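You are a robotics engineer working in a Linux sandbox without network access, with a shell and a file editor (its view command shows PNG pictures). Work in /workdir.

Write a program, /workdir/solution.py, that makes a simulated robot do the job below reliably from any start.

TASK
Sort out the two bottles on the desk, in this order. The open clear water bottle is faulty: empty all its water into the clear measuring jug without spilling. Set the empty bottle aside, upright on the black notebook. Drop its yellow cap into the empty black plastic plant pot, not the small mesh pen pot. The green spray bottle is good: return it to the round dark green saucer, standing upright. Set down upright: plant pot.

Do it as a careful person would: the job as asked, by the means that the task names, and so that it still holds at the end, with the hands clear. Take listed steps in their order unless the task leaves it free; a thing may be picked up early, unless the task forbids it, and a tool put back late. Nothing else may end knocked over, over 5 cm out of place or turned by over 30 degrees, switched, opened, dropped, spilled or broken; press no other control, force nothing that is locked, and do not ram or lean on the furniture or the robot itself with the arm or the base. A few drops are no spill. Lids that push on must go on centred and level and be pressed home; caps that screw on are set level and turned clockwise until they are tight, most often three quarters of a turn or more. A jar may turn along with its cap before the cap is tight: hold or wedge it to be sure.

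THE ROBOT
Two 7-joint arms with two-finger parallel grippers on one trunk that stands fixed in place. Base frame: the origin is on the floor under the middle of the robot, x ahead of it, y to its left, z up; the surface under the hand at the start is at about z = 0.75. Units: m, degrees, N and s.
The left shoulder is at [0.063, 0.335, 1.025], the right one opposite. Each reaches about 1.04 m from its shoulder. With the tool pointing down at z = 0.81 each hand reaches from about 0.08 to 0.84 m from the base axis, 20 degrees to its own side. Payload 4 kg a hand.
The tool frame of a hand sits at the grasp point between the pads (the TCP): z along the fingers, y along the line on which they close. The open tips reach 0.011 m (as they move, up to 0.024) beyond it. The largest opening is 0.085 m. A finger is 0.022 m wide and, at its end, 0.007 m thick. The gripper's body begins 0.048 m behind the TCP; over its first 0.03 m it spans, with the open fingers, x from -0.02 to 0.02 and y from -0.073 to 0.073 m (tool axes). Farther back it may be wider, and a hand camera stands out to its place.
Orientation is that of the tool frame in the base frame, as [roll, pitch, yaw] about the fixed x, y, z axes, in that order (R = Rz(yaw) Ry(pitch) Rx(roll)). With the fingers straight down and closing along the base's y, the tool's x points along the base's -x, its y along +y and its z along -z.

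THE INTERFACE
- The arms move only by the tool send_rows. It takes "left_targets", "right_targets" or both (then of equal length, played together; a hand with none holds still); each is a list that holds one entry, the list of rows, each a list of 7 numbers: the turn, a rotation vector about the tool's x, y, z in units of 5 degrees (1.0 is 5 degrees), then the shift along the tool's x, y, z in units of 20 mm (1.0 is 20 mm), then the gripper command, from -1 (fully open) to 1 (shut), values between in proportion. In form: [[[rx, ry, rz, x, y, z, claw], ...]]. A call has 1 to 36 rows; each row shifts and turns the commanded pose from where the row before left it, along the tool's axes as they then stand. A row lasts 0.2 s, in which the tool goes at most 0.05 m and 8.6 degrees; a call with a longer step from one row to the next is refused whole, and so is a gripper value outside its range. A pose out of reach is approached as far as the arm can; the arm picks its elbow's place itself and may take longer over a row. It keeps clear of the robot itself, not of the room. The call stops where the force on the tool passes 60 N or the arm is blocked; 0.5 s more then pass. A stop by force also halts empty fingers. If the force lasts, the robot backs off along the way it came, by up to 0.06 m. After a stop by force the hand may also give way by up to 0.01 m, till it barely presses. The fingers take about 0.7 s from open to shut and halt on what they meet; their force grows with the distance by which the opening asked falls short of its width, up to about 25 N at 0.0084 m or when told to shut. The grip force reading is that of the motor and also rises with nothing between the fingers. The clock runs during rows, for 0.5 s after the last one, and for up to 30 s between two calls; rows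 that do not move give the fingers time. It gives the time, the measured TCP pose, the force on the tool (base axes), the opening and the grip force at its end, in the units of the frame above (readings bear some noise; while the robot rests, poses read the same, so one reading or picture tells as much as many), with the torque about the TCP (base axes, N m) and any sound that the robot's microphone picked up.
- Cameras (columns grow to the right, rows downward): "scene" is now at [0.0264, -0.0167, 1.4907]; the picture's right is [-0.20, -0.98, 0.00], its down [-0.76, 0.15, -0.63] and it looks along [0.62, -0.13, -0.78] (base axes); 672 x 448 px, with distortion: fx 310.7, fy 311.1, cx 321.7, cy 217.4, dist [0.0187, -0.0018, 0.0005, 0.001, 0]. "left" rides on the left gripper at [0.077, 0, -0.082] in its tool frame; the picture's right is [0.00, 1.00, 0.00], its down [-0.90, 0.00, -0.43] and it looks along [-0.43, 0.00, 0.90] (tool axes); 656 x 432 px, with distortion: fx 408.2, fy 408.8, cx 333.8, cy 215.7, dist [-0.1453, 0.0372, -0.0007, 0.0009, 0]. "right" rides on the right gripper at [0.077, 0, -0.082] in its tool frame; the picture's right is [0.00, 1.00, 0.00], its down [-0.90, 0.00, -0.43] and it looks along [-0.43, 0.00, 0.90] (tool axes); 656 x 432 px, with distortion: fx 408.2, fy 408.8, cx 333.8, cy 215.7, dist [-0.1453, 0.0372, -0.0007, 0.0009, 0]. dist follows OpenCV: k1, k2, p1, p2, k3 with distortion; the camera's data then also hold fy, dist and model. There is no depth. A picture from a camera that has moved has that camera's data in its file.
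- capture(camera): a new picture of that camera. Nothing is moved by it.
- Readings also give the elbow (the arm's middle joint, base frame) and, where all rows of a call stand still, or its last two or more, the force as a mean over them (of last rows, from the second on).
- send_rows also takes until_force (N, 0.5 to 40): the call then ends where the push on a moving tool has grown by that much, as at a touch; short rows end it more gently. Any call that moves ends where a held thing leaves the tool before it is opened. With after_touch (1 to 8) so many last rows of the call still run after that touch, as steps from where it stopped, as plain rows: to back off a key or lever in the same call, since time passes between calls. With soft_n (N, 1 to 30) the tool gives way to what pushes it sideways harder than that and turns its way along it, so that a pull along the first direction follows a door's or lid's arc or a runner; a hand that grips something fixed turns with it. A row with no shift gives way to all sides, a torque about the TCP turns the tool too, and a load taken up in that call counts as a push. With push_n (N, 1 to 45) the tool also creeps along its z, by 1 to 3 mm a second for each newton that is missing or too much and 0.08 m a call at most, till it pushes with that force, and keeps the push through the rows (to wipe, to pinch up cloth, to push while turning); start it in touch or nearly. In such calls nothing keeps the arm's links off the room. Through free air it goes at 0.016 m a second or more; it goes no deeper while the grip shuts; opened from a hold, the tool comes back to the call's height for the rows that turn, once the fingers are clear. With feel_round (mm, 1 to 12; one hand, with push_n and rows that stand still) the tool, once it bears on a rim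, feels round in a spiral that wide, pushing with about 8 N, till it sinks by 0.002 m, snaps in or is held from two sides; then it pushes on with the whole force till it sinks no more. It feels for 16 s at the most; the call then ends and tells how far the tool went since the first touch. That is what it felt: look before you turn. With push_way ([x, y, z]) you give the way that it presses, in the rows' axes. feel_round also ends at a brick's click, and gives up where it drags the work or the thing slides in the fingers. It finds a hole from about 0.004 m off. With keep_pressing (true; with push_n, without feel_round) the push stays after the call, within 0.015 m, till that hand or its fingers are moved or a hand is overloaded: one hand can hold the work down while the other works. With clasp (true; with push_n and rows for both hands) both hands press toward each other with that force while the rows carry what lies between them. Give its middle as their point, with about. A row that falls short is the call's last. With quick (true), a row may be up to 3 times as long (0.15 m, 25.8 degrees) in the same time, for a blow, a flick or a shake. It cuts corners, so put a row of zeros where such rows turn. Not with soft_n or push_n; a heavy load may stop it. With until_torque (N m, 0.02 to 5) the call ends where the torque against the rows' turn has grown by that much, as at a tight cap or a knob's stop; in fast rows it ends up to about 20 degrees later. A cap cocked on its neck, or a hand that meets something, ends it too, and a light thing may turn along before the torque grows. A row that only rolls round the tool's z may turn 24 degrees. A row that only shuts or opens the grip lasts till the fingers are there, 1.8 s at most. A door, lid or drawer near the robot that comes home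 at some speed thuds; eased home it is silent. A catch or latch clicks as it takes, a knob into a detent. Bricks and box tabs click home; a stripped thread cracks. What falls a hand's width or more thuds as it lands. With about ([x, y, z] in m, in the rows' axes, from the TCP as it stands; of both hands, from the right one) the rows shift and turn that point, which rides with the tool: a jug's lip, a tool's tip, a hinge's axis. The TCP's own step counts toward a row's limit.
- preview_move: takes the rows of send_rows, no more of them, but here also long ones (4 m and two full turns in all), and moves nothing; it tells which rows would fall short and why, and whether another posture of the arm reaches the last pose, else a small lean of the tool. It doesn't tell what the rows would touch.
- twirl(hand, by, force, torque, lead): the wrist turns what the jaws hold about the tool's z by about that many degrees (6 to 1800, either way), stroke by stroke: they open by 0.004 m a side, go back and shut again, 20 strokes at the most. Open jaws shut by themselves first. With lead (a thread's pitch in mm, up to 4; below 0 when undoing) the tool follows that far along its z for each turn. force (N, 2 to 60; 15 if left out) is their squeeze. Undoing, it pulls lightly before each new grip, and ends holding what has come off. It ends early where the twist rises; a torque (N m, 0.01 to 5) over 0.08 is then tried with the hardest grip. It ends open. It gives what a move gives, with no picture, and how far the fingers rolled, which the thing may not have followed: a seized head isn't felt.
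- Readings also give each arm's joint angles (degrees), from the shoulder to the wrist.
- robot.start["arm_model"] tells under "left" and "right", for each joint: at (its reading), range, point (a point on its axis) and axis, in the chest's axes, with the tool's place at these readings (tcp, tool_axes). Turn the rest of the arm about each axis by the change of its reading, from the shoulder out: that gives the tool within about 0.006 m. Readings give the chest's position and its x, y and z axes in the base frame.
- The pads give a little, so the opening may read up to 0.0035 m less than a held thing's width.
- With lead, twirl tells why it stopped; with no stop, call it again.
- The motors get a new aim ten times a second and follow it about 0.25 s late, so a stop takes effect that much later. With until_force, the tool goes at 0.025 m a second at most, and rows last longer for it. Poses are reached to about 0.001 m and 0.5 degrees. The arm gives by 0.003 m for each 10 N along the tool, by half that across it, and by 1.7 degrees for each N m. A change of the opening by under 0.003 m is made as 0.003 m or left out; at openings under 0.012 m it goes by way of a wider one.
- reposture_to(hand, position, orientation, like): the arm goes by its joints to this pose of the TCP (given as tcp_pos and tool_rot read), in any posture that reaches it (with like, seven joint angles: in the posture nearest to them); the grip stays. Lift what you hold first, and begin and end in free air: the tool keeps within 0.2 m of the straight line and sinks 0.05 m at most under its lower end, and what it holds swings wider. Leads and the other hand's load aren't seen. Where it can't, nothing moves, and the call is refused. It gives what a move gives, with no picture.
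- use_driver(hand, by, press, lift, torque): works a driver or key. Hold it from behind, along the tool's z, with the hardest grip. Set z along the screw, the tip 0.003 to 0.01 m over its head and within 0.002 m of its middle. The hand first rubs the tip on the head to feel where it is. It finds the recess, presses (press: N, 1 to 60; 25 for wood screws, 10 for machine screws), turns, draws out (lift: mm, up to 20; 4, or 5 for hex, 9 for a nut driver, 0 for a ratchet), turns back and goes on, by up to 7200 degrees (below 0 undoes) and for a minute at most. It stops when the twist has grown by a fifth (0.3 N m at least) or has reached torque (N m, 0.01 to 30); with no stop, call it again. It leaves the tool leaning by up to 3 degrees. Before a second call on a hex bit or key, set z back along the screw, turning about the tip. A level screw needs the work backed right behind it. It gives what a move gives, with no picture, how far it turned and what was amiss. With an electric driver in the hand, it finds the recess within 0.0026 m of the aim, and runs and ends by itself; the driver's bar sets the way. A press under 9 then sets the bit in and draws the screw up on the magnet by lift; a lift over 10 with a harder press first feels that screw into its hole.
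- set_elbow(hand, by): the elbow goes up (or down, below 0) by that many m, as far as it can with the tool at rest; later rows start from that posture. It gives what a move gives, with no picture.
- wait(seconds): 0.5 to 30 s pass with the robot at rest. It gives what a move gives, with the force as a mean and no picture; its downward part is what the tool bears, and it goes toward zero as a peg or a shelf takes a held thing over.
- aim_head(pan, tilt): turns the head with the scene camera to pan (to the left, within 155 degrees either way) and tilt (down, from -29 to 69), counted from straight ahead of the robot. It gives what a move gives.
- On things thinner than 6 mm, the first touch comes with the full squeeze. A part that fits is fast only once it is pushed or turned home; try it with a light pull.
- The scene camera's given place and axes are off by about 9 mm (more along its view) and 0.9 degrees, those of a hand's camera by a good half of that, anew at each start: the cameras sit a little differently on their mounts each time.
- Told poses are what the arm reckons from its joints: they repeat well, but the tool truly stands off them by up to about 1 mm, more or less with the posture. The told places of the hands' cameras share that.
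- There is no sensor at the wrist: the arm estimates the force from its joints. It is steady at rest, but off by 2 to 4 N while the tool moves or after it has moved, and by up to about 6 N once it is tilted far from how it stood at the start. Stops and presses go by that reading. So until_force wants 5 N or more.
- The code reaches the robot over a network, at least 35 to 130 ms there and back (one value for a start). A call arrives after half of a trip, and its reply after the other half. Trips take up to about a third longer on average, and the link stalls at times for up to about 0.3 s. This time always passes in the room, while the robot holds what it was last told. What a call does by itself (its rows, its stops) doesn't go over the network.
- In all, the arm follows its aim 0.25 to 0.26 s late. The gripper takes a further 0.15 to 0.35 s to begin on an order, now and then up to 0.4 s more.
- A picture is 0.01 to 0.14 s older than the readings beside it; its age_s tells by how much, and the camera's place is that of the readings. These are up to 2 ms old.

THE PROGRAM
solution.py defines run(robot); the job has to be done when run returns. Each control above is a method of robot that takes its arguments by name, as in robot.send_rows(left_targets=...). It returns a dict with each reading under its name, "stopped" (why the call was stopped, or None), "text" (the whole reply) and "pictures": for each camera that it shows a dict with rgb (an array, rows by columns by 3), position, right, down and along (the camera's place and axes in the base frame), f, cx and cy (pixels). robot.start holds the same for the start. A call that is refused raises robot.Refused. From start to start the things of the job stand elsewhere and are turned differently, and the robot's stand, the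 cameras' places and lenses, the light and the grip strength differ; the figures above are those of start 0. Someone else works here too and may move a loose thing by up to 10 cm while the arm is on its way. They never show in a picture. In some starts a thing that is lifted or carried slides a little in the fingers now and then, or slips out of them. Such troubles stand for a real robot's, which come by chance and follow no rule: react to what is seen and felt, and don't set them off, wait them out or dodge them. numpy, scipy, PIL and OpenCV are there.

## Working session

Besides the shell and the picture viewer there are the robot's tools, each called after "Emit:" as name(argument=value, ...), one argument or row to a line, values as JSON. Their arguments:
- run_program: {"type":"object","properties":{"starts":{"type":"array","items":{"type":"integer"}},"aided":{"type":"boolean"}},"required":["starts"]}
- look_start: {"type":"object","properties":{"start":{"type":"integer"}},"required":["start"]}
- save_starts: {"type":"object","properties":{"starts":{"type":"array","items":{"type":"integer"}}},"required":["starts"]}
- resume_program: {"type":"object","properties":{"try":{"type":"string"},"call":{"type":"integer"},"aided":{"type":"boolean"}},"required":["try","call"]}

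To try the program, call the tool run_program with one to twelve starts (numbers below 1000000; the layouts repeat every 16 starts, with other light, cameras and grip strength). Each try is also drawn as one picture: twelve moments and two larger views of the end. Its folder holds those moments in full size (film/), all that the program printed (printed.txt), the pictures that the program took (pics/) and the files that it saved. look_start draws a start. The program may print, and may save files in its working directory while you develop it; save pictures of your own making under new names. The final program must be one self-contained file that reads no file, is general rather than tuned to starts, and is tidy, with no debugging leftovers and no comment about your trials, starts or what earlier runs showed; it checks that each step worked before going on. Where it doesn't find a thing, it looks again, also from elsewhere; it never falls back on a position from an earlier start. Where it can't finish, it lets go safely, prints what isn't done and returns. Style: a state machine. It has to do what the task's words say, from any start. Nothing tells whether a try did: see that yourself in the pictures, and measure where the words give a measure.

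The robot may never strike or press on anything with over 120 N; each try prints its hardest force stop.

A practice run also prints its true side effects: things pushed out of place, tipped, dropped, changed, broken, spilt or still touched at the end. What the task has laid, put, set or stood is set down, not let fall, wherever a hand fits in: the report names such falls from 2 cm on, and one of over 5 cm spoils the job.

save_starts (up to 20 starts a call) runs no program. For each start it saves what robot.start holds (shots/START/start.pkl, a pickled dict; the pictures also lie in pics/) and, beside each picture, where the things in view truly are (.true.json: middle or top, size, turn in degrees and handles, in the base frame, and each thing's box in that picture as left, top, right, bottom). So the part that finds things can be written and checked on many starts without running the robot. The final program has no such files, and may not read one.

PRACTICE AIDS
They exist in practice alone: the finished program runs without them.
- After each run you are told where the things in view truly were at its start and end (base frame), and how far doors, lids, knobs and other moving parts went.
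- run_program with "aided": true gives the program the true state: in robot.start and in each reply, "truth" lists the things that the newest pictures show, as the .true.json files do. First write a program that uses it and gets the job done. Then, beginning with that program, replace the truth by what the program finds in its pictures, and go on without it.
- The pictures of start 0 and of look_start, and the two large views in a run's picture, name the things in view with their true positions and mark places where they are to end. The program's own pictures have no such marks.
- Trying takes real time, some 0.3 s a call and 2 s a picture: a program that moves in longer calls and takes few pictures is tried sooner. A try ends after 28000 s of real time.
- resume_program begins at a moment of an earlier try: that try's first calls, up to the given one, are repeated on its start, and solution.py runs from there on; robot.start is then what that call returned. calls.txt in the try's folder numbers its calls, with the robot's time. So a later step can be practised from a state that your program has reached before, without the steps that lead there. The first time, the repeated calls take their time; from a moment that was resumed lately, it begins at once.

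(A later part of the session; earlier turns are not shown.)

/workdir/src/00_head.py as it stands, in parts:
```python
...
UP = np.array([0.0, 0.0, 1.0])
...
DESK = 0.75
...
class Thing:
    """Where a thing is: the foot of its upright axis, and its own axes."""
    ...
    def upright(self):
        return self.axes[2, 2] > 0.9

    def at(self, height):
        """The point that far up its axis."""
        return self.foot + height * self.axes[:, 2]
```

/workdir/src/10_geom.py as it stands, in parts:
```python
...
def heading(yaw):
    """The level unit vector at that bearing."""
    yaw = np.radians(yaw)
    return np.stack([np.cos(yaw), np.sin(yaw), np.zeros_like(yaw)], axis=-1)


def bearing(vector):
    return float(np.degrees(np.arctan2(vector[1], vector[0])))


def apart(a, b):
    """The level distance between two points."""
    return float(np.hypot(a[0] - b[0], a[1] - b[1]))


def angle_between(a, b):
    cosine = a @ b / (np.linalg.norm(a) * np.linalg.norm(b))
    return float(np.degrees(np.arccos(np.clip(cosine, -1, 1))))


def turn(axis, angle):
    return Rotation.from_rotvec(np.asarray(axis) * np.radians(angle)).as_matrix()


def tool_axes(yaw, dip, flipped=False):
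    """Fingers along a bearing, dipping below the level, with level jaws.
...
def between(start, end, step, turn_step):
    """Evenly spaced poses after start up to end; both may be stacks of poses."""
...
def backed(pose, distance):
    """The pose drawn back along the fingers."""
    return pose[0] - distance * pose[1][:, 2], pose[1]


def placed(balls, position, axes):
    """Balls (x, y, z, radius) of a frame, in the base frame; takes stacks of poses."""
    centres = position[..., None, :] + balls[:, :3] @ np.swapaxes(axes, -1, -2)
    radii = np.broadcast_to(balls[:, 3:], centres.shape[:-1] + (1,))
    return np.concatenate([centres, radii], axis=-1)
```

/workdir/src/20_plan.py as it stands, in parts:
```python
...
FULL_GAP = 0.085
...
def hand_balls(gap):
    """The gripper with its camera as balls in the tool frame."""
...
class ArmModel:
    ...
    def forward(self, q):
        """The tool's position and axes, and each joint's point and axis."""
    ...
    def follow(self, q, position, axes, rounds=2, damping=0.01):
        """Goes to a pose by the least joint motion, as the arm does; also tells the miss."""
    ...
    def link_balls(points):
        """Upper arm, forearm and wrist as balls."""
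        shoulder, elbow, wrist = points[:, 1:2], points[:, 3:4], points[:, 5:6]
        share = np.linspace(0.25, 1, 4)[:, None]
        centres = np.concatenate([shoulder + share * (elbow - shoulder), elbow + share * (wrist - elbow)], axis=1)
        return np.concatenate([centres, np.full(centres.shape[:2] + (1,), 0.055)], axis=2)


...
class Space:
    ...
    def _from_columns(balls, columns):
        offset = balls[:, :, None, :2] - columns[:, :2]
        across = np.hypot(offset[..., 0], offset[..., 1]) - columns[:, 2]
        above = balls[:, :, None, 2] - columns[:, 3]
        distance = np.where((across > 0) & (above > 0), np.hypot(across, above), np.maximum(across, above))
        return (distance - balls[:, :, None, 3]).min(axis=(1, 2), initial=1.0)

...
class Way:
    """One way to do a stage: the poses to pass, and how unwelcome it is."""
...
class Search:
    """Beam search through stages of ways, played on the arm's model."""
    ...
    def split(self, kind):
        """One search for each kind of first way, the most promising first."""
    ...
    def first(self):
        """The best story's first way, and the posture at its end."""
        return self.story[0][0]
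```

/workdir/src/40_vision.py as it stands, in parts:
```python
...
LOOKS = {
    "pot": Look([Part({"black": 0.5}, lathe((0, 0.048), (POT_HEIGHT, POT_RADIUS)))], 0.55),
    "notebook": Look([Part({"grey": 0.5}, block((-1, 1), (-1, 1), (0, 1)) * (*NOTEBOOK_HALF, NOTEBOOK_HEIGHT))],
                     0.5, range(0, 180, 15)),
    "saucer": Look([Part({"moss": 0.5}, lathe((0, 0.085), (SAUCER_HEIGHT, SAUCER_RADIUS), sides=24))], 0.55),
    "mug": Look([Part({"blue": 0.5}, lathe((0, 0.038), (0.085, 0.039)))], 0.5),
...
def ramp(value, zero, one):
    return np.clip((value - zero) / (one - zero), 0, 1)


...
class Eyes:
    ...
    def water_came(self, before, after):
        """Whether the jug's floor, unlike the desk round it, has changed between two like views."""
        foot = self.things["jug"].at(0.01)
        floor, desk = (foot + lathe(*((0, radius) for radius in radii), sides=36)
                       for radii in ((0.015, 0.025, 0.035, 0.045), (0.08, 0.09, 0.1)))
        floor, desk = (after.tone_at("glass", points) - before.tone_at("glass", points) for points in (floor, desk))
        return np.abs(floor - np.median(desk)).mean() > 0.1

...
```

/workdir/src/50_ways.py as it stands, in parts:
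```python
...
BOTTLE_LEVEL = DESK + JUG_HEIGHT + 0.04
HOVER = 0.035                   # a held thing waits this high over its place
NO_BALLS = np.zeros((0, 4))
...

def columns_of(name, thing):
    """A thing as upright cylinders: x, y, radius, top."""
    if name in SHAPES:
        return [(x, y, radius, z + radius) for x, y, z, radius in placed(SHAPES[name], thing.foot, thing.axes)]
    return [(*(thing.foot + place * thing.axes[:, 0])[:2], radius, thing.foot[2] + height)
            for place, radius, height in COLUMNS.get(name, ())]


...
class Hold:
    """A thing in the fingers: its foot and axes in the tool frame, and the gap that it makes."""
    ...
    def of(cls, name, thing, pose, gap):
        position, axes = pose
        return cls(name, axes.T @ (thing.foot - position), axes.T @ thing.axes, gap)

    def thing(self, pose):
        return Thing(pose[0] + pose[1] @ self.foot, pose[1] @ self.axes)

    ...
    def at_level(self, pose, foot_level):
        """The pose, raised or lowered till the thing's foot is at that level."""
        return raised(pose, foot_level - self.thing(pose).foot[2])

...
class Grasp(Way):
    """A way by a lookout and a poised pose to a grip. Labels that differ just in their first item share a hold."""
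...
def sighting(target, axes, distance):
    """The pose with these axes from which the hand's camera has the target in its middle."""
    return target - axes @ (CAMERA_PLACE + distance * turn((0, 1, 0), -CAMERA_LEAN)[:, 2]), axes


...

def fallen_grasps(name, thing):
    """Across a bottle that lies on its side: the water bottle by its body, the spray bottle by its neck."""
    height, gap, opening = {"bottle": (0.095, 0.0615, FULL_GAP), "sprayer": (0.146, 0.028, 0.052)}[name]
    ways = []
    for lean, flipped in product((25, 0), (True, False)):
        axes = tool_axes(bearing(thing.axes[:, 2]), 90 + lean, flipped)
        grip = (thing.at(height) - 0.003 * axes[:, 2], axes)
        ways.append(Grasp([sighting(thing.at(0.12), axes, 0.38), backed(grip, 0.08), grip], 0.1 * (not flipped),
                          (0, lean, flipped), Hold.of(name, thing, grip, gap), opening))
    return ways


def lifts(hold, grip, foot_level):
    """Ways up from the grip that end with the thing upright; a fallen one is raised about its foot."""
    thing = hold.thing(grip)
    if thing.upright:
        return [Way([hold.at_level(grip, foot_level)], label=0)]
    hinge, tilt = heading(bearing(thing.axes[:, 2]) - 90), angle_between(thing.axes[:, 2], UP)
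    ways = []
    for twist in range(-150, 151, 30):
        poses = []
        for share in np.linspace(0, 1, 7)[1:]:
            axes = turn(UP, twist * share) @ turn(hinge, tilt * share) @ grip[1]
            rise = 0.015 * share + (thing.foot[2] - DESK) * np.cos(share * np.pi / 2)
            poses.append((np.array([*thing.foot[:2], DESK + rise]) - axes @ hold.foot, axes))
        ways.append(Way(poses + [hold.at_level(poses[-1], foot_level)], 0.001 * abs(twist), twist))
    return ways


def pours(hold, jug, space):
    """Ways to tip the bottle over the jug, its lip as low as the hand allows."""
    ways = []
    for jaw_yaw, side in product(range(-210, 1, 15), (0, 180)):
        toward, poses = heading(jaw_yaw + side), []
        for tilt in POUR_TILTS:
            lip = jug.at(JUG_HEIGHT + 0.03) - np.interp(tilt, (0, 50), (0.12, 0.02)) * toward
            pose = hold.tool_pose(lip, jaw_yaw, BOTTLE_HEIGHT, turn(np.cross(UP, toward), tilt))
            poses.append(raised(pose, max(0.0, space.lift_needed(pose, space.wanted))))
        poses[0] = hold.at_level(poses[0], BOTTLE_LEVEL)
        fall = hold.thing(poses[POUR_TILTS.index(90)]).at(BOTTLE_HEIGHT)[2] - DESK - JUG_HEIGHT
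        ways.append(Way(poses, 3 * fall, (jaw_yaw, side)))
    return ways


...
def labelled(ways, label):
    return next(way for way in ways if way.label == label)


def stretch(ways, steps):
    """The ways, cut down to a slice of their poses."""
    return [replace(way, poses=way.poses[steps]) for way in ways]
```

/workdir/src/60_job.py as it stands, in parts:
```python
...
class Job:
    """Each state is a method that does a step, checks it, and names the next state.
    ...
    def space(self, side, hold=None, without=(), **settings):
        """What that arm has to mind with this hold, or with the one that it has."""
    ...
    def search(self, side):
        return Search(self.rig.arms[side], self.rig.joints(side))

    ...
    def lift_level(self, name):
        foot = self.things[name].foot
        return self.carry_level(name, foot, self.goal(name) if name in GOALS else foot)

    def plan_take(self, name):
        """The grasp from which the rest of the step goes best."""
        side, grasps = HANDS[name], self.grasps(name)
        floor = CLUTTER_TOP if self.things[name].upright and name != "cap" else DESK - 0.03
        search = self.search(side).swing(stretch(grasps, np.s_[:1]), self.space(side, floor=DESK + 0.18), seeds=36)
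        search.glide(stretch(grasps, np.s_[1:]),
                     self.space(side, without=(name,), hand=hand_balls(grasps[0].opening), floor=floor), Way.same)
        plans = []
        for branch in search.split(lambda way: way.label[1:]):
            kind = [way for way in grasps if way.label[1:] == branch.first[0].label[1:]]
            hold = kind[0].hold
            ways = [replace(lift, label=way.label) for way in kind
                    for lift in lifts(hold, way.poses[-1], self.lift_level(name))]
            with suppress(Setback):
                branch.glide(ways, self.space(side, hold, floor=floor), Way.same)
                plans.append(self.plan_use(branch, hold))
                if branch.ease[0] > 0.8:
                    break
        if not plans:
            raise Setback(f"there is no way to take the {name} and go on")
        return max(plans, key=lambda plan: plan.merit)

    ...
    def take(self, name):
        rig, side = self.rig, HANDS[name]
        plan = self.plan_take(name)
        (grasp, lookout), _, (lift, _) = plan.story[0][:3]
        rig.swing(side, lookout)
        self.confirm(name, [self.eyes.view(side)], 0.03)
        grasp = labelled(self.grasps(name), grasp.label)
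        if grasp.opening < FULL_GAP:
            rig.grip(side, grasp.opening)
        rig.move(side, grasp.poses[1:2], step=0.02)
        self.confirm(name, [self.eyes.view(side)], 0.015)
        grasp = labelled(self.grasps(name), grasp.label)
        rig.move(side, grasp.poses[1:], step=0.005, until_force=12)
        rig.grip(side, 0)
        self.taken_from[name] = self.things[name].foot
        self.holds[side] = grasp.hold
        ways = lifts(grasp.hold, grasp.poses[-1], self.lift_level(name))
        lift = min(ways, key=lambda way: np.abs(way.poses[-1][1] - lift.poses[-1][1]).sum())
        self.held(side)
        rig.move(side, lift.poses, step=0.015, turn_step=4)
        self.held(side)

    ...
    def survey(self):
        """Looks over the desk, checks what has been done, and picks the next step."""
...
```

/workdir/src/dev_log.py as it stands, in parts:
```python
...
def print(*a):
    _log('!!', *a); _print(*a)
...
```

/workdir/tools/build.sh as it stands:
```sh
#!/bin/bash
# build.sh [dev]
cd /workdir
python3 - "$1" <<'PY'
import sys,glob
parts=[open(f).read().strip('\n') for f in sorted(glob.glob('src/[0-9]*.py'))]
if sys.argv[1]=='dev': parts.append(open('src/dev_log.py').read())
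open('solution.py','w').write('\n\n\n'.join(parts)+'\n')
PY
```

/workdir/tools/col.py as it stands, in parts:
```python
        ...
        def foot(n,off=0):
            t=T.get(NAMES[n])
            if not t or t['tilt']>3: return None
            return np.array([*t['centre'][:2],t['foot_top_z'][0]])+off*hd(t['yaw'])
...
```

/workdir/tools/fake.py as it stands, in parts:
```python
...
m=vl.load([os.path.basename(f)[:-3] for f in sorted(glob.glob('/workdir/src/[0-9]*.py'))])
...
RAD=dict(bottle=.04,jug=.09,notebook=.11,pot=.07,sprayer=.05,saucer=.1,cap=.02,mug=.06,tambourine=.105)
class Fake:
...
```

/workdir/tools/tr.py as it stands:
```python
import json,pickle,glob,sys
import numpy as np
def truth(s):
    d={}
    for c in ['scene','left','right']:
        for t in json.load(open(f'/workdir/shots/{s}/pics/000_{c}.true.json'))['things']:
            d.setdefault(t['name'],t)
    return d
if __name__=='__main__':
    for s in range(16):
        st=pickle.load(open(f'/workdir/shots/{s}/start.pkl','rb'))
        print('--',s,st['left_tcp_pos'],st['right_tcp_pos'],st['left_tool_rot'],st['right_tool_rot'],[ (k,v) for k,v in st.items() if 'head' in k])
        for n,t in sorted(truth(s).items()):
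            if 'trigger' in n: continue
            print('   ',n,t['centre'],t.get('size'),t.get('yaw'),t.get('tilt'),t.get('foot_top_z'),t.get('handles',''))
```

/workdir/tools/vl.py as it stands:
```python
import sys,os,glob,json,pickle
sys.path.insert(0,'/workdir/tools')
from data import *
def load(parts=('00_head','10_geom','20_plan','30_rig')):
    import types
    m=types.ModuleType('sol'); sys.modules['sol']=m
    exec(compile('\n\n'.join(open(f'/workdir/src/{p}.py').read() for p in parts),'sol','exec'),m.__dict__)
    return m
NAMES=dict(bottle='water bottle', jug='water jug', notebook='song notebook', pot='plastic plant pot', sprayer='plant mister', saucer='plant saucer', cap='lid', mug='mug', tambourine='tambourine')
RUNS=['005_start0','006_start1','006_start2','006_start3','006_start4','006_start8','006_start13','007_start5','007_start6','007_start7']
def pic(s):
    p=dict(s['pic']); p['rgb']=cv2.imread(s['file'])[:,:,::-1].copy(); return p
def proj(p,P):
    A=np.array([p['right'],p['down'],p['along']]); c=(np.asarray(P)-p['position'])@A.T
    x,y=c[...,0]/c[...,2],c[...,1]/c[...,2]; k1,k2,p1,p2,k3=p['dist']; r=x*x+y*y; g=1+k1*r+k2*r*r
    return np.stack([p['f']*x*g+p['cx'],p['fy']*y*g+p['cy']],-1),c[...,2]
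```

```bash
cd /workdir && sed -i 's/np.median(desk)).mean() > 0.1$/np.median(desk)).mean() > 0.09/' src/40_vision.py && cat > tools/fallen.py <<'EOF'
"""fallen.py NAME N: share of random fallen poses for which a plan exists"""
import sys; sys.path.insert(0,'/workdir/tools')
from fake import *
import traceback
name=sys.argv[1]; res=[]; t0=time.time()
for k in range(int(sys.argv[2]),int(sys.argv[3])):
    F=Fake(k,'none'); job=F.job=m.Job(F); rng=np.random.default_rng(k); W=F.W
    job.done={'pour'} if name=='bottle' else {'pour','bottle','cap'}
    if name=='sprayer': W['bottle']=m.Thing(W['notebook'].at(.013)); a,b=W['sprayer'].foot,W['saucer'].foot
    else: a,b=W['jug'].foot,W['notebook'].foot
    for _ in range(2000):
        yaw=rng.uniform(0,360); f=a+(b-a)*rng.random()+rng.normal(size=3)*.06; f[2]=.75+m.LOOKS[name].girth
        T=m.Thing(f,Rot.from_euler('ZYZ',[yaw,90,rng.choice([90,-90])],degrees=True).as_matrix())
        front=W['notebook'].foot[0]+.115
        if all(.43<T.at(z)[0]<max(front,.88)-.03 and all(m.apart(T.at(z),o.foot)>.03+dict(RAD,jug=.055,pot=.055,mug=.04)[j] for j,o in W.items() if j not in (name,'saucer','notebook','cap')) for z in (0,.05,.1,.15,.2)): break
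    W[name]=T; job.survey(); stage=[0]
    keep=m.Search._keep
    def K(s,*a):
        r=keep(s,*a); stage[0]=max(stage[0],len(s.story[0])); return r
    m.Search._keep=K
    try: p=job.plan_take(name); e=p.ease[0]; info=[w.label for w,_ in p.story[0]][::3]
    except m.Setback as x: e=0; info='stage %d'%stage[0]
    m.Search._keep=keep; res.append(e)
    if e<.4: print(k,T.at(.1).round(2),round(yaw),'%.2f'%e,info,'near',*['%s %.2f'%(j[:3],m.apart(T.at(.1),o.foot)) for j,o in W.items() if j in('pot','jug','mug','tambourine','sprayer') and j!=name and m.apart(T.at(.1),o.foot)<.17],flush=True)
res=np.array(res); print('ok',(res>0).mean(),'easy',(res>.4).mean(),'cpu',(time.time()-t0)/len(res))
EOF
export OMP_NUM_THREADS=1 OPENBLAS_NUM_THREADS=1; python3 tools/fallen.py bottle 0 32 > /tmp/fb.txt 2>&1 & python3 tools/fallen.py sprayer 0 32 > /tmp/fs.txt 2>&1; wait; cat /tmp/fb.txt /tmp/fs.txt
```

```text
0 [0.69 0.15 0.78] 241 0.00 stage 1 near jug 0.15 mug 0.10
1 [0.68 0.21 0.78] 184 0.00 stage 2 near pot 0.17 mug 0.14
2 [0.63 0.26 0.78] 54 0.00 stage 2 near pot 0.15
3 [0.8  0.19 0.78] 11 0.00 stage 0 near mug 0.11
4 [ 0.63 -0.11  0.78] 240 0.00 stage 0 near
5 [0.69 0.3  0.78] 84 0.00 stage 2 near
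6 [0.74 0.21 0.78] 156 0.00 stage 2 near
7 [0.7  0.3  0.78] 96 0.00 stage 2 near
8 [0.67 0.11 0.78] 93 0.00 stage 2 near jug 0.16 mug 0.15
9 [0.81 0.13 0.78] 23 0.00 stage 0 near mug 0.11
10 [0.71 0.1  0.78] 248 0.00 stage 0 near mug 0.09
11 [0.65 0.2  0.78] 184 0.00 stage 1 near jug 0.12 pot 0.15
12 [0.86 0.33 0.78] 90 0.00 stage 0 near
13 [0.66 0.46 0.78] 42 0.00 stage 2 near
14 [ 0.55 -0.21  0.78] 299 0.00 stage 0 near
15 [0.83 0.3  0.78] 83 0.00 stage 0 near
16 [0.67 0.16 0.78] 59 0.00 stage 1 near jug 0.13 mug 0.13
17 [0.67 0.34 0.78] 85 0.00 stage 1 near pot 0.12
18 [0.65 0.18 0.78] 144 0.00 stage 2 near jug 0.15
19 [0.74 0.26 0.78] 151 0.00 stage 2 near
21 [0.57 0.31 0.78] 242 0.00 stage 1 near pot 0.11
22 [0.73 0.25 0.78] 37 0.00 stage 2 near
23 [0.62 0.01 0.78] 250 0.00 stage 2 near mug 0.14
24 [0.68 0.   0.78] 258 0.00 stage 0 near jug 0.13 mug 0.10
25 [0.69 0.06 0.78] 243 0.00 stage 0 near jug 0.12
26 [0.53 0.28 0.78] 177 0.00 stage 1 near jug 0.12 pot 0.14
27 [ 0.7  -0.01  0.78] 251 0.00 stage 0 near jug 0.13
28 [0.76 0.18 0.78] 295 0.00 stage 0 near
29 [0.72 0.25 0.78] 18 0.00 stage 1 near mug 0.13
30 [0.57 0.16 0.78] 85 0.00 stage 2 near
31 [0.75 0.23 0.78] 89 0.00 stage 0 near
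ok 0.03125 easy 0.03125 cpu 0.3783387541770935
1 [ 0.75 -0.42  0.78] 298 0.00 stage 0 near
8 [ 0.7  -0.31  0.78] 158 0.00 stage 2 near
9 [ 0.74 -0.42  0.78] 313 0.00 stage 1 near
17 [ 0.78 -0.43  0.78] 304 0.00 stage 0 near
20 [ 0.71 -0.17  0.78] 101 0.00 stage 0 near
25 [ 0.87 -0.38  0.78] 58 0.00 stage 0 near
27 [ 0.81 -0.52  0.78] 251 0.00 stage 0 near
31 [ 0.78 -0.31  0.78] 354 0.00 stage 1 near
ok 0.75 easy 0.75 cpu 1.23920738697052
```

```bash
cd /workdir && python3 - <<'EOF'
W='src/50_ways.py'
s=open(W).read()
a=s.index('def fallen_grasps('); b=s.index('def lifts(')
s=s[:a]+'''def fallen_grasps(name, thing):
    """Across the neck of a bottle that lies on its side; the hand's lean becomes its dip once that stands."""
    height, gap, opening, leans = {"bottle": (0.199, 0.03, 0.06, (30, 50, 10, -10)),
                                   "sprayer": (0.146, 0.028, 0.052, (20, 35, 5))}[name]
    ways = []
    for roll, lean, flipped in product((0, -20, 20), leans, (True, False)):
        if flipped or lean <= 10:
            axes = turn(thing.axes[:, 2], roll) @ tool_axes(bearing(thing.axes[:, 2]), 90 + lean, flipped)
            grip = (thing.at(height) - 0.003 * axes[:, 2], axes)
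            ways.append(Grasp([sighting(thing.at(0.15), axes, 0.33), backed(grip, 0.07), grip],
                              0.2 * (not flipped) + 0.004 * abs(roll) + 0.003 * abs(lean - leans[0]),
                              (roll, lean, flipped), Hold.of(name, thing, grip, gap), opening))
    return ways


'''+s[b:]
open(W,'w').write(s)
EOF
export OMP_NUM_THREADS=1 OPENBLAS_NUM_THREADS=1; python3 tools/fallen.py bottle 0 32 > /tmp/fb.txt 2>&1 & python3 tools/fallen.py sprayer 0 32 > /tmp/fs.txt 2>&1; wait; cat /tmp/fb.txt /tmp/fs.txt
```

```text
0 [0.69 0.15 0.78] 241 0.00 stage 2 near jug 0.15 mug 0.10
1 [0.68 0.21 0.78] 184 0.00 stage 1 near pot 0.17 mug 0.14
2 [0.63 0.26 0.78] 54 0.00 stage 2 near pot 0.15
3 [0.8  0.19 0.78] 11 0.00 stage 1 near mug 0.11
4 [ 0.63 -0.11  0.78] 240 0.37 [(20, 10, True), -165] near
5 [0.69 0.3  0.78] 84 0.00 stage 2 near
6 [0.74 0.21 0.78] 156 0.00 stage 2 near
7 [0.7  0.3  0.78] 96 0.06 [(0, 10, True), -15] near
8 [0.67 0.11 0.78] 93 0.00 stage 1 near jug 0.16 mug 0.15
9 [0.81 0.13 0.78] 23 0.00 stage 1 near mug 0.11
10 [0.71 0.1  0.78] 248 0.00 stage 1 near mug 0.09
11 [0.65 0.2  0.78] 184 0.00 stage 2 near jug 0.12 pot 0.15
14 [ 0.55 -0.21  0.78] 299 0.00 stage 1 near
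16 [0.67 0.16 0.78] 59 0.00 stage 2 near jug 0.13 mug 0.13
18 [0.65 0.18 0.78] 144 0.00 stage 1 near jug 0.15
19 [0.74 0.26 0.78] 151 0.00 stage 2 near
23 [0.62 0.01 0.78] 250 0.00 stage 2 near mug 0.14
24 [0.68 0.   0.78] 258 0.00 stage 2 near jug 0.13 mug 0.10
25 [0.69 0.06 0.78] 243 0.00 stage 1 near jug 0.12
26 [0.53 0.28 0.78] 177 0.00 stage 2 near jug 0.12 pot 0.14
27 [ 0.7  -0.01  0.78] 251 0.00 stage 2 near jug 0.13
28 [0.76 0.18 0.78] 295 0.26 [(20, -10, True), -165] near
29 [0.72 0.25 0.78] 18 0.28 [(-20, -10, True), -75] near mug 0.13
30 [0.57 0.16 0.78] 85 0.00 stage 2 near
31 [0.75 0.23 0.78] 89 0.39 [(-20, 10, True), -45] near
ok 0.375 easy 0.21875 cpu 1.1358149498701096
25 [ 0.87 -0.38  0.78] 58 0.00 stage 1 near
31 [ 0.78 -0.31  0.78] 354 0.00 stage 0 near
ok 0.9375 easy 0.9375 cpu 1.2460731118917465
```

```bash
cd /workdir && cat tools/diag.py | head -40
```

```text
import sys; sys.path.insert(0,'/workdir/tools')
from fake import *
_keep=m.Search._keep
OUT=[]
def keep(s,ways,parents,which,q,ease,cost,width):
    e=np.minimum(ease,s.ease[parents]); OUT.append('%.2f/%.2f'%(ease.max(initial=-9),e.max(initial=-9)))
    return _keep(s,ways,parents,which,q,ease,cost,width)
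m.Search._keep=keep
if len(sys.argv)>1 and sys.argv[1]!='-': exec(sys.argv[1])
for n in map(int,sys.argv[2:] or range(16)):
    F=Fake(n,'none'); job=F.job=m.Job(F); job.survey(); OUT.clear()
    try:
        p=job.plan_take('bottle'); r=[w.label for w,_ in p.story[0]]
    except m.Setback as e: r='FAIL'
    print(n,' '.join(OUT),r)
    if r=='FAIL': continue
    # replay the best story and name the tightest limit of each stage
    arm=job.rig.arms['left']; story=p.story[0]; hold=story[0][0].hold; q=story[0][1][None]; res=[]
    for i,(way,_) in enumerate(story[1:]):
        sp=job.space('left',without=('bottle',)) if i==0 else job.space('left',hold)
        best=(9,'')
        for end in way.poses:
            for pos,ax in m.between(tuple(x for x in arm.forward(q)[:2]),(end[0][None],end[1][None]),.04,10):
                q2,_=arm.follow(q,pos,ax); jump=np.abs(q2-q).max(); q=q2; at,fr,pts,_=arm.forward(q)
                hand=m.placed(sp.hand,at,fr); near=np.concatenate([hand,m.placed(sp.load,at,fr)],axis=1); links=arm.link_balls(pts); coarse=np.concatenate([links,near[:,::3]],axis=1)
                sl=(np.minimum(q-arm.low,arm.high-q)/arm.COMFORT)[0]
                gaps=np.linalg.norm(coarse[:,:,None,:3]-sp.others[:,:3],axis=3)
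                c=dict(col=sp._from_columns(near,sp.columns)[0]/.025,floor=((hand[...,2]-hand[...,3]).min()-sp.floor+.0125)/.025,other=((gaps-coarse[:,:,None,3]-sp.others[:,3]).min()-.02)/.06,
                   linkcol=sp._from_columns(links,sp.columns)[0]/.06,trunk=sp._from_columns(coarse,sp.TRUNK)[0]/.06,linkfloor=(links[...,2].min()-.055-m.CLUTTER_TOP)/.06,jump=3-jump/.25,bound=(sp.BOUNDS[1]-coarse[...,:2]).min()/.06)
                c['j%d'%sl.argmin()]=sl.min()
                k=min(c,key=c.get); best=min(best,(c[k],k))
        res.append('%s %.2f'%(best[1],best[0]))
    print('      ',res)
```

```bash
cd /workdir && cat > tools/why.py <<'EOF'
"""patches Search.glide to tell which limits killed the candidates of a failing stage"""
import numpy as np
from collections import Counter
def patch(m,out):
    glide=m.Search.glide
    def G(self,ways,sp,onward=None):
        try: return glide(self,ways,sp,onward)
        except m.Setback:
            arm=self.arm
            pairs=[(p,n) for p,st in enumerate(self.story) for n,w in enumerate(ways) if onward is None or onward(st[-1][0],w)]
            if not pairs: raise
            parents,which=np.array(pairs).T; q=self.q[parents]; pose=arm.forward(q)[:2]; dead=[None]*len(q)
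            for key in zip(*(w.poses for w in ways)):
                end=tuple(np.array(x)[which] for x in zip(*key))
                for pos,ax in m.between(pose,end,.04,10):
                    q2,_=arm.follow(q,pos,ax); jump=np.abs(q2-q).max(axis=1); q=q2; at,fr,pts,_=arm.forward(q)
                    hand=m.placed(sp.hand,at,fr); load=m.placed(sp.load,at,fr); near=np.concatenate([hand,load],axis=1); links=arm.link_balls(pts); coarse=np.concatenate([links,near[:,::3]],axis=1)
                    sl=np.minimum(q-arm.low,arm.high-q)/arm.COMFORT
                    gaps=np.linalg.norm(coarse[:,:,None,:3]-sp.others[:,:3],axis=3)
                    c=dict(hand=sp._from_columns(hand,sp.columns)/.025,load=sp._from_columns(load,sp.columns)/.025,floor=((hand[...,2]-hand[...,3]).min(axis=1)-sp.floor+.0125)/.025,
                       other=((gaps-coarse[:,:,None,3]-sp.others[:,3]).min(axis=(1,2))-.02)/.06,linkcol=sp._from_columns(links,sp.columns)/.06,trunk=sp._from_columns(coarse,sp.TRUNK)/.06,
                       linkfloor=(links[...,2].min(axis=1)-.055-m.CLUTTER_TOP)/.06,jump=3-jump/.25,bound=(sp.BOUNDS[1]-coarse[...,:2]).min(axis=(1,2))/.06,
                       astray=2-(np.linalg.norm(at-pos,axis=1)+.1*np.abs(fr-ax).max(axis=(1,2)))/.002,**{'j%d'%j:sl[:,j] for j in range(7)})
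                    for i in range(len(q)):
                        if dead[i] is None:
                            k=next((k for k in c if k!='astray' and c[k][i]<=.05),'astray' if c['astray'][i]<=.05 else None); dead[i]=k
                pose=end
            out.append('s%d:%s'%(len(self.story[0]),','.join('%s%d'%kv for kv in Counter(map(str,dead)).most_common(3))))
            raise
    m.Search.glide=G
EOF
sed -i "s/^name=sys.argv\[1\]/import why; WHY=[]; why.patch(m,WHY)\nname=sys.argv[1]/; s/    W\[name\]=T; job.survey()/    WHY.clear(); W[name]=T; job.survey()/; s/,flush=True)$/,*WHY[:6],flush=True)/" tools/fallen.py
export OMP_NUM_THREADS=1 OPENBLAS_NUM_THREADS=1; python3 tools/fallen.py bottle 0 16 > /tmp/fb.txt 2>&1 & python3 tools/fallen.py bottle 16 32 > /tmp/fs.txt 2>&1; wait; cat /tmp/fb.txt /tmp/fs.txt
```

```text
0 [0.69 0.15 0.78] 241 0.00 stage 2 near jug 0.15 mug 0.10 s2:hand66,load55
1 [0.68 0.21 0.78] 184 0.00 stage 1 near pot 0.17 mug 0.14 s1:hand123
2 [0.63 0.26 0.78] 54 0.00 stage 2 near pot 0.15 s2:load216,hand31,j05 s2:load78,hand8,j02 s2:load126,hand4,j62 s2:load50,hand5
3 [0.8  0.19 0.78] 11 0.00 stage 1 near mug 0.11 s1:j315,j66,hand3
4 [ 0.63 -0.11  0.78] 240 0.37 [(20, 10, True), -165] near
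5 [0.69 0.3  0.78] 84 0.00 stage 2 near s2:load147,j020,j519 s2:load140,j521,j320 s2:load62,j519,j37 s2:load30,j38,j56
6 [0.74 0.21 0.78] 156 0.00 stage 2 near s2:load121 s2:load198 s2:load33
7 [0.7  0.3  0.78] 96 0.06 [(0, 10, True), -15] near
8 [0.67 0.11 0.78] 93 0.00 stage 1 near jug 0.16 mug 0.15 s1:hand113
9 [0.81 0.13 0.78] 23 0.00 stage 1 near mug 0.11 s1:j36,j04,hand1
10 [0.71 0.1  0.78] 248 0.00 stage 1 near mug 0.09 s1:hand56,j02
11 [0.65 0.2  0.78] 184 0.00 stage 2 near jug 0.12 pot 0.15 s2:hand23,astray3,jump3
14 [ 0.55 -0.21  0.78] 299 0.00 stage 1 near s1:j37,hand6,j64
ok 0.3125 easy 0.1875 cpu 1.1300823241472244
16 [0.67 0.16 0.78] 59 0.00 stage 2 near jug 0.13 mug 0.13 s2:load176 s2:load138,hand5 s2:load66 s2:load130,hand13
18 [0.65 0.18 0.78] 144 0.00 stage 1 near jug 0.15 s1:hand121,j61
19 [0.74 0.26 0.78] 151 0.00 stage 2 near s2:hand34,j317,j08 s2:hand62,j316,j010
23 [0.62 0.01 0.78] 250 0.00 stage 2 near mug 0.14 s2:load154 s2:load55 s2:load187 s2:load132
24 [0.68 0.   0.78] 258 0.00 stage 2 near jug 0.13 mug 0.10 s2:load45,hand10 s2:load108,hand23,j41 s2:load78,hand65
25 [0.69 0.06 0.78] 243 0.00 stage 1 near jug 0.12 s1:hand53,j02
26 [0.53 0.28 0.78] 177 0.00 stage 2 near jug 0.12 pot 0.14 s2:hand77
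27 [ 0.7  -0.01  0.78] 251 0.00 stage 2 near jug 0.13 s2:load129,hand46,j21 s2:load84,j42,hand1 s2:load143
28 [0.76 0.18 0.78] 295 0.26 [(20, -10, True), -165] near
29 [0.72 0.25 0.78] 18 0.28 [(-20, -10, True), -75] near mug 0.13 s2:load111,hand46,j042
30 [0.57 0.16 0.78] 85 0.00 stage 2 near s2:load50,j533,j018 s2:j536,load35,hand30
31 [0.75 0.23 0.78] 89 0.39 [(-20, 10, True), -45] near s2:hand40,j329,j525 s2:hand59,j522,load19
ok 0.4375 easy 0.25 cpu 1.5460220873355865
```

```bash
cd /workdir && python3 - <<'EOF'
W='src/50_ways.py'
s=open(W).read()
a=s.index('def fallen_grasps('); b=s.index('def pours(')
s=s[:a]+'''def fallen_grasps(name, thing):
    """Across a bottle that lies on its side; the hand's lean becomes its dip once the bottle stands."""
    ways = []
    for height, gap, opening, short, leans in FALLEN_GRIPS[name]:
        for roll, lean, flipped in product((0, -20, 20), leans, (True, False)):
            if flipped or lean <= 10:
                axes = turn(thing.axes[:, 2], roll) @ tool_axes(bearing(thing.axes[:, 2]), 90 + lean, flipped)
                grip = (thing.at(height) - short * axes[:, 2], axes)
                ways.append(Grasp([sighting(thing.at(0.13), axes, 0.33), backed(grip, 0.07), grip],
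                                  0.2 * (not flipped) + 0.004 * abs(roll) + 0.003 * abs(lean - leans[0]),
                                  (roll, height, lean, flipped), Hold.of(name, thing, grip, gap), opening))
    return ways


def lifts(hold, grip, foot_level):
    """Ways up from the grip that end with the thing upright.

    A fallen water bottle is righted in the air, the heavy spray bottle with its foot on the desk.
    """
    thing = hold.thing(grip)
    if thing.upright:
        return [Way([hold.at_level(grip, foot_level)])]
    hinge, tilt = heading(bearing(thing.axes[:, 2]) - 90), angle_between(thing.axes[:, 2], UP)
    ways = []
    for twist in range(-150, 151, 30):
        poses = []
        for share in np.linspace(0, 1, 7):
            axes = turn(UP, twist * share ** 2) @ turn(hinge, tilt * share) @ grip[1]
            rise = 0.015 * share + (thing.foot[2] - DESK) * np.cos(share * np.pi / 2)
            poses.append(hold.at_level((grip[0], axes), foot_level) if hold.name == "bottle"
                         else (np.array([*thing.foot[:2], DESK + rise]) - axes @ hold.foot, axes))
        ways.append(Way(poses + [hold.at_level(poses[-1], foot_level)], 0.001 * abs(twist)))
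    return ways


'''+s[b:]
s=s.replace('''

def columns_of(''','''
FALLEN_GRIPS = {    # height on the thing, gap, opening, how far the TCP stays short of the axis, leans
    "bottle": [(0.09, 0.0615, FULL_GAP, 0.008, (28, 16)), (0.199, 0.03, 0.056, 0.003, (30, 50, 10, -10))],
    "sprayer": [(0.146, 0.028, 0.052, 0.003, (20, 35, 5))],
}


def columns_of(''',1)
open(W,'w').write(s)
J='src/60_job.py'
s=open(J).read()
s=s.replace("branch.glide(ways, self.space(side, hold, floor=floor), Way.same)","branch.glide(ways, self.space(side, hold, floor=floor, load=NO_BALLS), Way.same)")
open(J,'w').write(s)
EOF
grep -n "opening" src/60_job.py
```

```text
94:                     self.space(side, without=(name,), hand=hand_balls(grasps[0].opening), floor=floor), Way.same)
217:        if grasp.opening < FULL_GAP:
218:            rig.grip(side, grasp.opening)
```

```bash
cd /workdir && python3 - <<'EOF'
J='src/60_job.py'
s=open(J).read()
a=s.index('        search.glide(stretch(grasps, np.s_[1:]),'); b=s.index('                plans.append(self.plan_use')
s=s[:a]+'''        plans = []
        for branch in search.split(lambda way: way.label[1:]):
            kind = [way for way in grasps if way.label[1:] == branch.first[0].label[1:]]
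            hold, hand = kind[0].hold, hand_balls(kind[0].opening)
            ways = [replace(lift, label=way.label) for way in kind
                    for lift in lifts(hold, way.poses[-1], self.lift_level(name))]
            with suppress(Setback):
                branch.glide(stretch(kind, np.s_[1:]), self.space(side, without=(name,), hand=hand, floor=floor), Way.same)
                branch.glide(ways, self.space(side, hold, floor=floor, load=NO_BALLS), Way.same)
'''+s[b:]
open(J,'w').write(s)
EOF
export OMP_NUM_THREADS=1 OPENBLAS_NUM_THREADS=1; python3 tools/fallen.py bottle 0 32 > /tmp/fb.txt 2>&1 & python3 tools/fallen.py sprayer 0 32 > /tmp/fs.txt 2>&1; wait; cat /tmp/fb.txt /tmp/fs.txt
```

```text
0 [0.69 0.15 0.78] 241 0.18 [(0, 0.199, 30, True), -150] near jug 0.15 mug 0.10 s1:hand26 s1:hand24 s1:hand22 s1:hand29 s1:hand18 s1:hand10
1 [0.68 0.21 0.78] 184 0.00 stage 2 near pot 0.17 mug 0.14 s2:j3174,j646,j033 s1:hand40 s1:hand21,j61 s1:hand50 s2:j361,j022,j616 s1:hand11
3 [0.8  0.19 0.78] 11 0.00 stage 1 near mug 0.11 s1:j317,j04,j63
6 [0.74 0.21 0.78] 156 0.00 stage 2 near s2:j3165,j047,j622 s2:j5100,j325,j620 s2:j578,j375,j045 s2:j355,hand11,j011 s1:hand9 s1:hand9
9 [0.81 0.13 0.78] 23 0.00 stage 1 near mug 0.11 s1:j317,j01 s1:j313,j07,hand1
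10 [0.71 0.1  0.78] 248 0.00 stage 1 near mug 0.09 s1:hand16 s1:hand11 s1:hand8 s1:hand12,j01 s1:hand7
11 [0.65 0.2  0.78] 184 0.18 [(0, 0.199, 30, True), -105] near jug 0.12 pot 0.15 s1:hand26,j61 s1:hand36,j61 s1:hand19 s1:hand48 s1:hand3,j61,j41
14 [ 0.55 -0.21  0.78] 299 0.00 stage 1 near s1:j318,hand3,j61
18 [0.65 0.18 0.78] 144 0.00 stage 2 near jug 0.15 s2:j388,j581,j031 s1:hand36,j61 s1:hand12 s1:hand50 s1:hand12,j43 s1:hand15
19 [0.74 0.26 0.78] 151 0.00 stage 2 near s2:j3240,j033,j633 s2:j362,j516,j010 s1:hand40 s1:hand7 s2:j377,j054,j41 s1:hand11,j41
25 [0.69 0.06 0.78] 243 0.00 stage 1 near jug 0.12 s1:hand11,j01 s1:hand12 s1:hand11 s1:hand14,j01 s1:hand8
26 [0.53 0.28 0.78] 177 0.00 stage 2 near jug 0.12 pot 0.14 s2:j584,j612,j42 s1:hand28 s1:hand17,j64,j42 s1:hand44 s1:hand36
28 [0.76 0.18 0.78] 295 0.32 [(20, 0.199, -10, True), -135] near s1:j37,hand7
ok 0.6875 easy 0.59375 cpu 1.902559369802475
25 [ 0.87 -0.38  0.78] 58 0.00 stage 1 near s1:j39,j09
31 [ 0.78 -0.31  0.78] 354 0.00 stage 0 near
ok 0.9375 easy 0.9375 cpu 1.3328965604305267
```

```bash
cd /workdir && python3 - <<'EOF'
W='src/50_ways.py'
s=open(W).read()
s=s.replace('''            poses.append(hold.at_level((grip[0], axes), foot_level) if hold.name == "bottle"
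                         else (np.array([*thing.foot[:2], DESK + rise]) - axes @ hold.foot, axes))''','''            in_air = hold.at_level((grip[0] + share * (EASY_REACH - grip[0]), axes), foot_level)
            on_desk = np.array([*thing.foot[:2], DESK + rise]) - axes @ hold.foot, axes
            poses.append(in_air if hold.name == "bottle" else on_desk)''')
s=s.replace('''HOVER = 0.035 ''','''EASY_REACH = np.array([0.62, 0.25, BOTTLE_LEVEL])      # for the left hand
HOVER = 0.035 ''')
open(W,'w').write(s)
EOF
export OMP_NUM_THREADS=1 OPENBLAS_NUM_THREADS=1; python3 tools/fallen.py bottle 0 32 > /tmp/fb.txt 2>&1 & python3 tools/fake.py move 0 1 2 3 4 5 6 7 8 9 10 11 12 13 14 15 > /tmp/fs.txt 2>&1; wait; cat /tmp/fb.txt /tmp/fs.txt | cut -c1-260
```

```text
0 [0.69 0.15 0.78] 241 0.18 [(0, 0.199, 30, True), -150] near jug 0.15 mug 0.10 s1:hand26 s1:hand24 s1:hand22 s1:hand29 s1:hand18 s1:hand10
1 [0.68 0.21 0.78] 184 0.19 [(0, 0.09, 28, True), -105] near pot 0.17 mug 0.14 s2:j3144,j548,j639 s1:hand40 s1:hand21,j61 s1:hand50 s1:hand11
3 [0.8  0.19 0.78] 11 0.00 stage 1 near mug 0.11 s1:j317,j04,j63
6 [0.74 0.21 0.78] 156 0.00 stage 2 near s2:j3175,j071,j618 s2:j581,j335,j622 s2:j390,j558,j050 s2:j374,j63 s1:hand9 s1:hand9
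9 [0.81 0.13 0.78] 23 0.00 stage 1 near mug 0.11 s1:j317,j01 s1:j313,j07,hand1
10 [0.71 0.1  0.78] 248 0.00 stage 1 near mug 0.09 s1:hand16 s1:hand11 s1:hand8 s1:hand12,j01 s1:hand7
11 [0.65 0.2  0.78] 184 0.00 stage 2 near jug 0.12 pot 0.15 s1:hand26,j61 s1:hand36,j61 s1:hand19 s1:hand48 s1:hand3,j61,j41 s2:j549,j612,j211
14 [ 0.55 -0.21  0.78] 299 0.00 stage 1 near s1:j318,hand3,j61
18 [0.65 0.18 0.78] 144 0.00 stage 2 near jug 0.15 s2:j5104,j375,j014 s1:hand36,j61 s1:hand12 s1:hand50 s1:hand12,j43 s1:hand15
19 [0.74 0.26 0.78] 151 0.25 [(-20, 0.09, 16, True), -60] near s2:j356,j525,j07 s1:hand40 s1:hand7 s2:j355,j045,j525 s1:hand11,j41
25 [0.69 0.06 0.78] 243 0.00 stage 1 near jug 0.12 s1:hand11,j01 s1:hand12 s1:hand11 s1:hand14,j01 s1:hand8
26 [0.53 0.28 0.78] 177 0.12 [(-20, 0.199, 10, True), -75] near jug 0.12 pot 0.14 s1:hand28 s1:hand17,j64,j42 s1:hand44 s1:hand36
28 [0.76 0.18 0.78] 295 0.32 [(20, 0.199, -10, True), -135] near s1:j37,hand7
ok 0.75 easy 0.59375 cpu 1.8364233449101448
0 t146 cpu13 bot (-50,25) (-135,180) 0.88 | cap (40,90) 40 0.92 | spr (0,0,70,False) 75 1.00
1 t138 cpu17 bot (-55,25) (-150,0) 0.79 | cap (-160,90) -180 1.00 | spr (0,180,50,True) -60 1.00
2 t153 cpu13 bot (-45,25) (-60,180) 0.93 | cap (-100,90) -140 1.00 | spr (0,180,70,True) -60 1.00
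3 t138 cpu16 bot (-40,25) (-75,0) 0.62 | cap (-140,90) 160 1.00 | spr (0,0,50,True) -15 1.00
4 t152 cpu20 bot (-30,25) (-90,0) 0.68 | cap (-80,66) -120 0.97 | spr (0,180,70,False) 60 1.00
5 t140 cpu14 bot (-50,25) (-60,180) 0.85 | cap (-80,66) -60 0.40 | spr (0,180,90,True) 105 1.00
6 t139 cpu13 bot (-70,25) (-135,0) 0.91 | cap (-140,90) -160 1.00 | spr (0,0,70,False) 60 1.00
7 t139 cpu14 bot (-25,32) (-75,0) 0.52 | cap (-80,66) -120 0.51 | spr (0,0,70,False) 30 1.00
8 t150 cpu12 bot (-50,25) (-135,180) 0.83 | cap (-80,90) -120 1.00 | spr (-35,0,50,True) -30 1.00
9 t140 cpu18 bot (-60,25) (-105,0) 0.76 | cap (-40,90) -40 1.00 | spr (0,180,50,True) -75 1.00
10 t164 cpu15 bot (-75,25) (-180,180) 0.82 | cap (-120,66) -180 0.71 | spr (-12,0,50,False) -180 1.00
11 t142 cpu13 bot (-55,25) (-90,180) 0.89 | cap (-80,90) -120 1.00 | spr (0,180,50,False) -15 1.00
12 t152 cpu13 bot (-40,25) (-75,0) 0.93 | cap (80,90) 60 1.00 | spr (0,180,50,True) -60 1.00
13 t143 cpu14 bot (-70,25) (-60,180) 0.86 | cap (-120,66) -100 0.12 | spr (0,0,70,False) 60 1.00
14 t147 cpu14 bot (-65,25) (-90,0) 0.93 | cap (-20,90) -60 0.87 | spr (0,180,70,False) -30 1.00
15 t138 cpu14 bot (5,25) (-75,0) 0.96 | cap (-80,90) -80 0.99 | spr (0,180,50,True) -45 1.00
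```

```bash
cd /workdir && python3 - <<'EOF'
W='src/50_ways.py'
s=open(W).read()
a=s.index('def lifts('); b=s.index('def pours(')
s=s[:a]+'''def lifts(hold, grip, foot_level):
    """Ways up from the grip that end with the thing upright.

    A fallen water bottle is righted in the air, the heavy spray bottle with its foot on the desk.
    """
    thing = hold.thing(grip)
    if thing.upright:
        return [Way([hold.at_level(grip, foot_level)])]
    hinge, tilt = heading(bearing(thing.axes[:, 2]) - 90), angle_between(thing.axes[:, 2], UP)

    def in_air(twist, share):
        axes = turn(UP, twist * ramp(share, 0, 0.7)) @ turn(hinge, tilt * ramp(share, 0.4, 1)) @ grip[1]
        return hold.at_level((grip[0] + share * (EASY_REACH - grip[0]), axes), foot_level)

    def on_desk(twist, share):
        axes = turn(UP, twist * share ** 2) @ turn(hinge, tilt * share) @ grip[1]
        rise = 0.015 * share + (thing.foot[2] - DESK) * np.cos(share * np.pi / 2)
        return np.array([*thing.foot[:2], DESK + rise]) - axes @ hold.foot, axes

    ways = []
    for twist in range(-210, 211, 30):
        poses = [(in_air if hold.name == "bottle" else on_desk)(twist, share) for share in np.linspace(0, 1, 7)]
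        ways.append(Way(poses + [hold.at_level(poses[-1], foot_level)], 0.001 * abs(twist), twist))
    return ways


'''+s[b:]
s=s.replace("return [Way([hold.at_level(grip, foot_level)])]","return [Way([hold.at_level(grip, foot_level)], label=0)]")
open(W,'w').write(s)
J='src/60_job.py'
s=open(J).read()
s=s.replace('''            ways = [replace(lift, label=way.label) for way in kind
''','''            ways = [replace(lift, label=(way.label, lift.label)) for way in kind
''')
s=s.replace('''floor=floor, load=NO_BALLS), Way.same)''','''floor=floor, load=NO_BALLS),
                             lambda grasp, lift: grasp.label == lift.label[0])''')
s=s.replace('''        ways = lifts(grasp.hold, grasp.poses[-1], self.lift_level(name))
        lift = min(ways, key=lambda way: np.abs(way.poses[-1][1] - lift.poses[-1][1]).sum())
''','''        lift = labelled(lifts(grasp.hold, grasp.poses[-1], self.lift_level(name)), lift.label[1])
''')
open(J,'w').write(s)
EOF
export OMP_NUM_THREADS=1 OPENBLAS_NUM_THREADS=1; python3 tools/fallen.py bottle 0 32 > /tmp/fb.txt 2>&1 & python3 tools/fake.py sprayer 0 1 2 3 4 5 6 7 > /tmp/fs.txt 2>&1; wait; cat /tmp/fb.txt /tmp/fs.txt | cut -c1-400 | sed 's/.*| cap [^|]*|//'
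```

```text
0 [0.69 0.15 0.78] 241 0.18 [(0, 0.199, 30, True), -150] near jug 0.15 mug 0.10 s1:hand26 s1:hand24 s1:hand22 s1:hand29 s1:hand18 s1:hand10
1 [0.68 0.21 0.78] 184 0.27 [(0, 0.09, 16, True), -150] near pot 0.17 mug 0.14 s1:hand40 s1:hand21,j61 s1:hand50 s1:hand11
3 [0.8  0.19 0.78] 11 0.00 stage 1 near mug 0.11 s1:j317,j04,j63
9 [0.81 0.13 0.78] 23 0.00 stage 1 near mug 0.11 s1:j317,j01 s1:j313,j07,hand1
10 [0.71 0.1  0.78] 248 0.00 stage 1 near mug 0.09 s1:hand16 s1:hand11 s1:hand8 s1:hand12,j01 s1:hand7
11 [0.65 0.2  0.78] 184 0.17 [(0, 0.199, 30, True), -120] near jug 0.12 pot 0.15 s1:hand26,j61 s1:hand36,j61 s1:hand19 s1:hand48 s1:hand3,j61,j41
14 [ 0.55 -0.21  0.78] 299 0.00 stage 1 near s1:j318,hand3,j61
25 [0.69 0.06 0.78] 243 0.00 stage 1 near jug 0.12 s1:hand11,j01 s1:hand12 s1:hand11 s1:hand14,j01 s1:hand8
26 [0.53 0.28 0.78] 177 0.17 [(-20, 0.199, 10, True), -165] near jug 0.12 pot 0.14 s1:hand28 s1:hand17,j64,j42 s1:hand44 s1:hand36
28 [0.76 0.18 0.78] 295 0.32 [(20, 0.199, -10, True), -135] near s1:j37,hand7
ok 0.84375 easy 0.6875 cpu 2.3995653241872787
 spr (0,0,70,False) 75 1.00 | drop [ 0.64 -0.37] yaw 218 | !!stand_sprayer: the right hand was stopped: left the tool | spr (0,0.146,20,True) 150 0.97
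 spr (0,180,50,True) -60 1.00 | drop [ 0.78 -0.3 ] yaw 112 | !!stand_sprayer: the right hand was stopped: left the tool | spr (0,0.146,5,True) -75 1.00
 spr (0,180,70,True) -60 1.00 | drop [ 0.65 -0.5 ] yaw 67 | !!stand_sprayer: the right hand was stopped: left the tool | spr (-20,0.146,5,True) -60 0.98
 spr (0,0,50,True) -15 1.00 | drop [ 0.65 -0.37] yaw 140 | !!stand_sprayer: the right hand was stopped: left the tool | spr (0,0.146,20,True) -15 0.97
 spr (0,180,70,False) 60 1.00 | drop [ 0.63 -0.28] yaw 135 | !!stand_sprayer: the right hand was stopped: left the tool | spr (0,0.146,5,True) 0 1.00
 spr (0,0,90,False) 75 1.00 | drop [ 0.52 -0.43] yaw 323 | !!stand_sprayer: the right hand was stopped: left the tool | spr (20,0.146,5,True) -60 0.98 | !!survey: there is no clear way for the arm
 spr (0,0,70,False) 60 1.00 | drop [ 0.8  -0.32] yaw 244 | !!stand_sprayer: the right hand was stopped: left the tool | spr (20,0.146,5,True) -165 0.98
 spr (0,0,70,False) 15 1.00 | drop [ 0.62 -0.38] yaw 295 | !!stand_sprayer: the right hand was stopped: left the tool | spr (20,0.146,5,True) -165 0.98
```

```bash
cd /workdir && tools/build.sh dev && python3 -m pyflakes solution.py 2>/dev/null | head
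```

```text
(no output)
```

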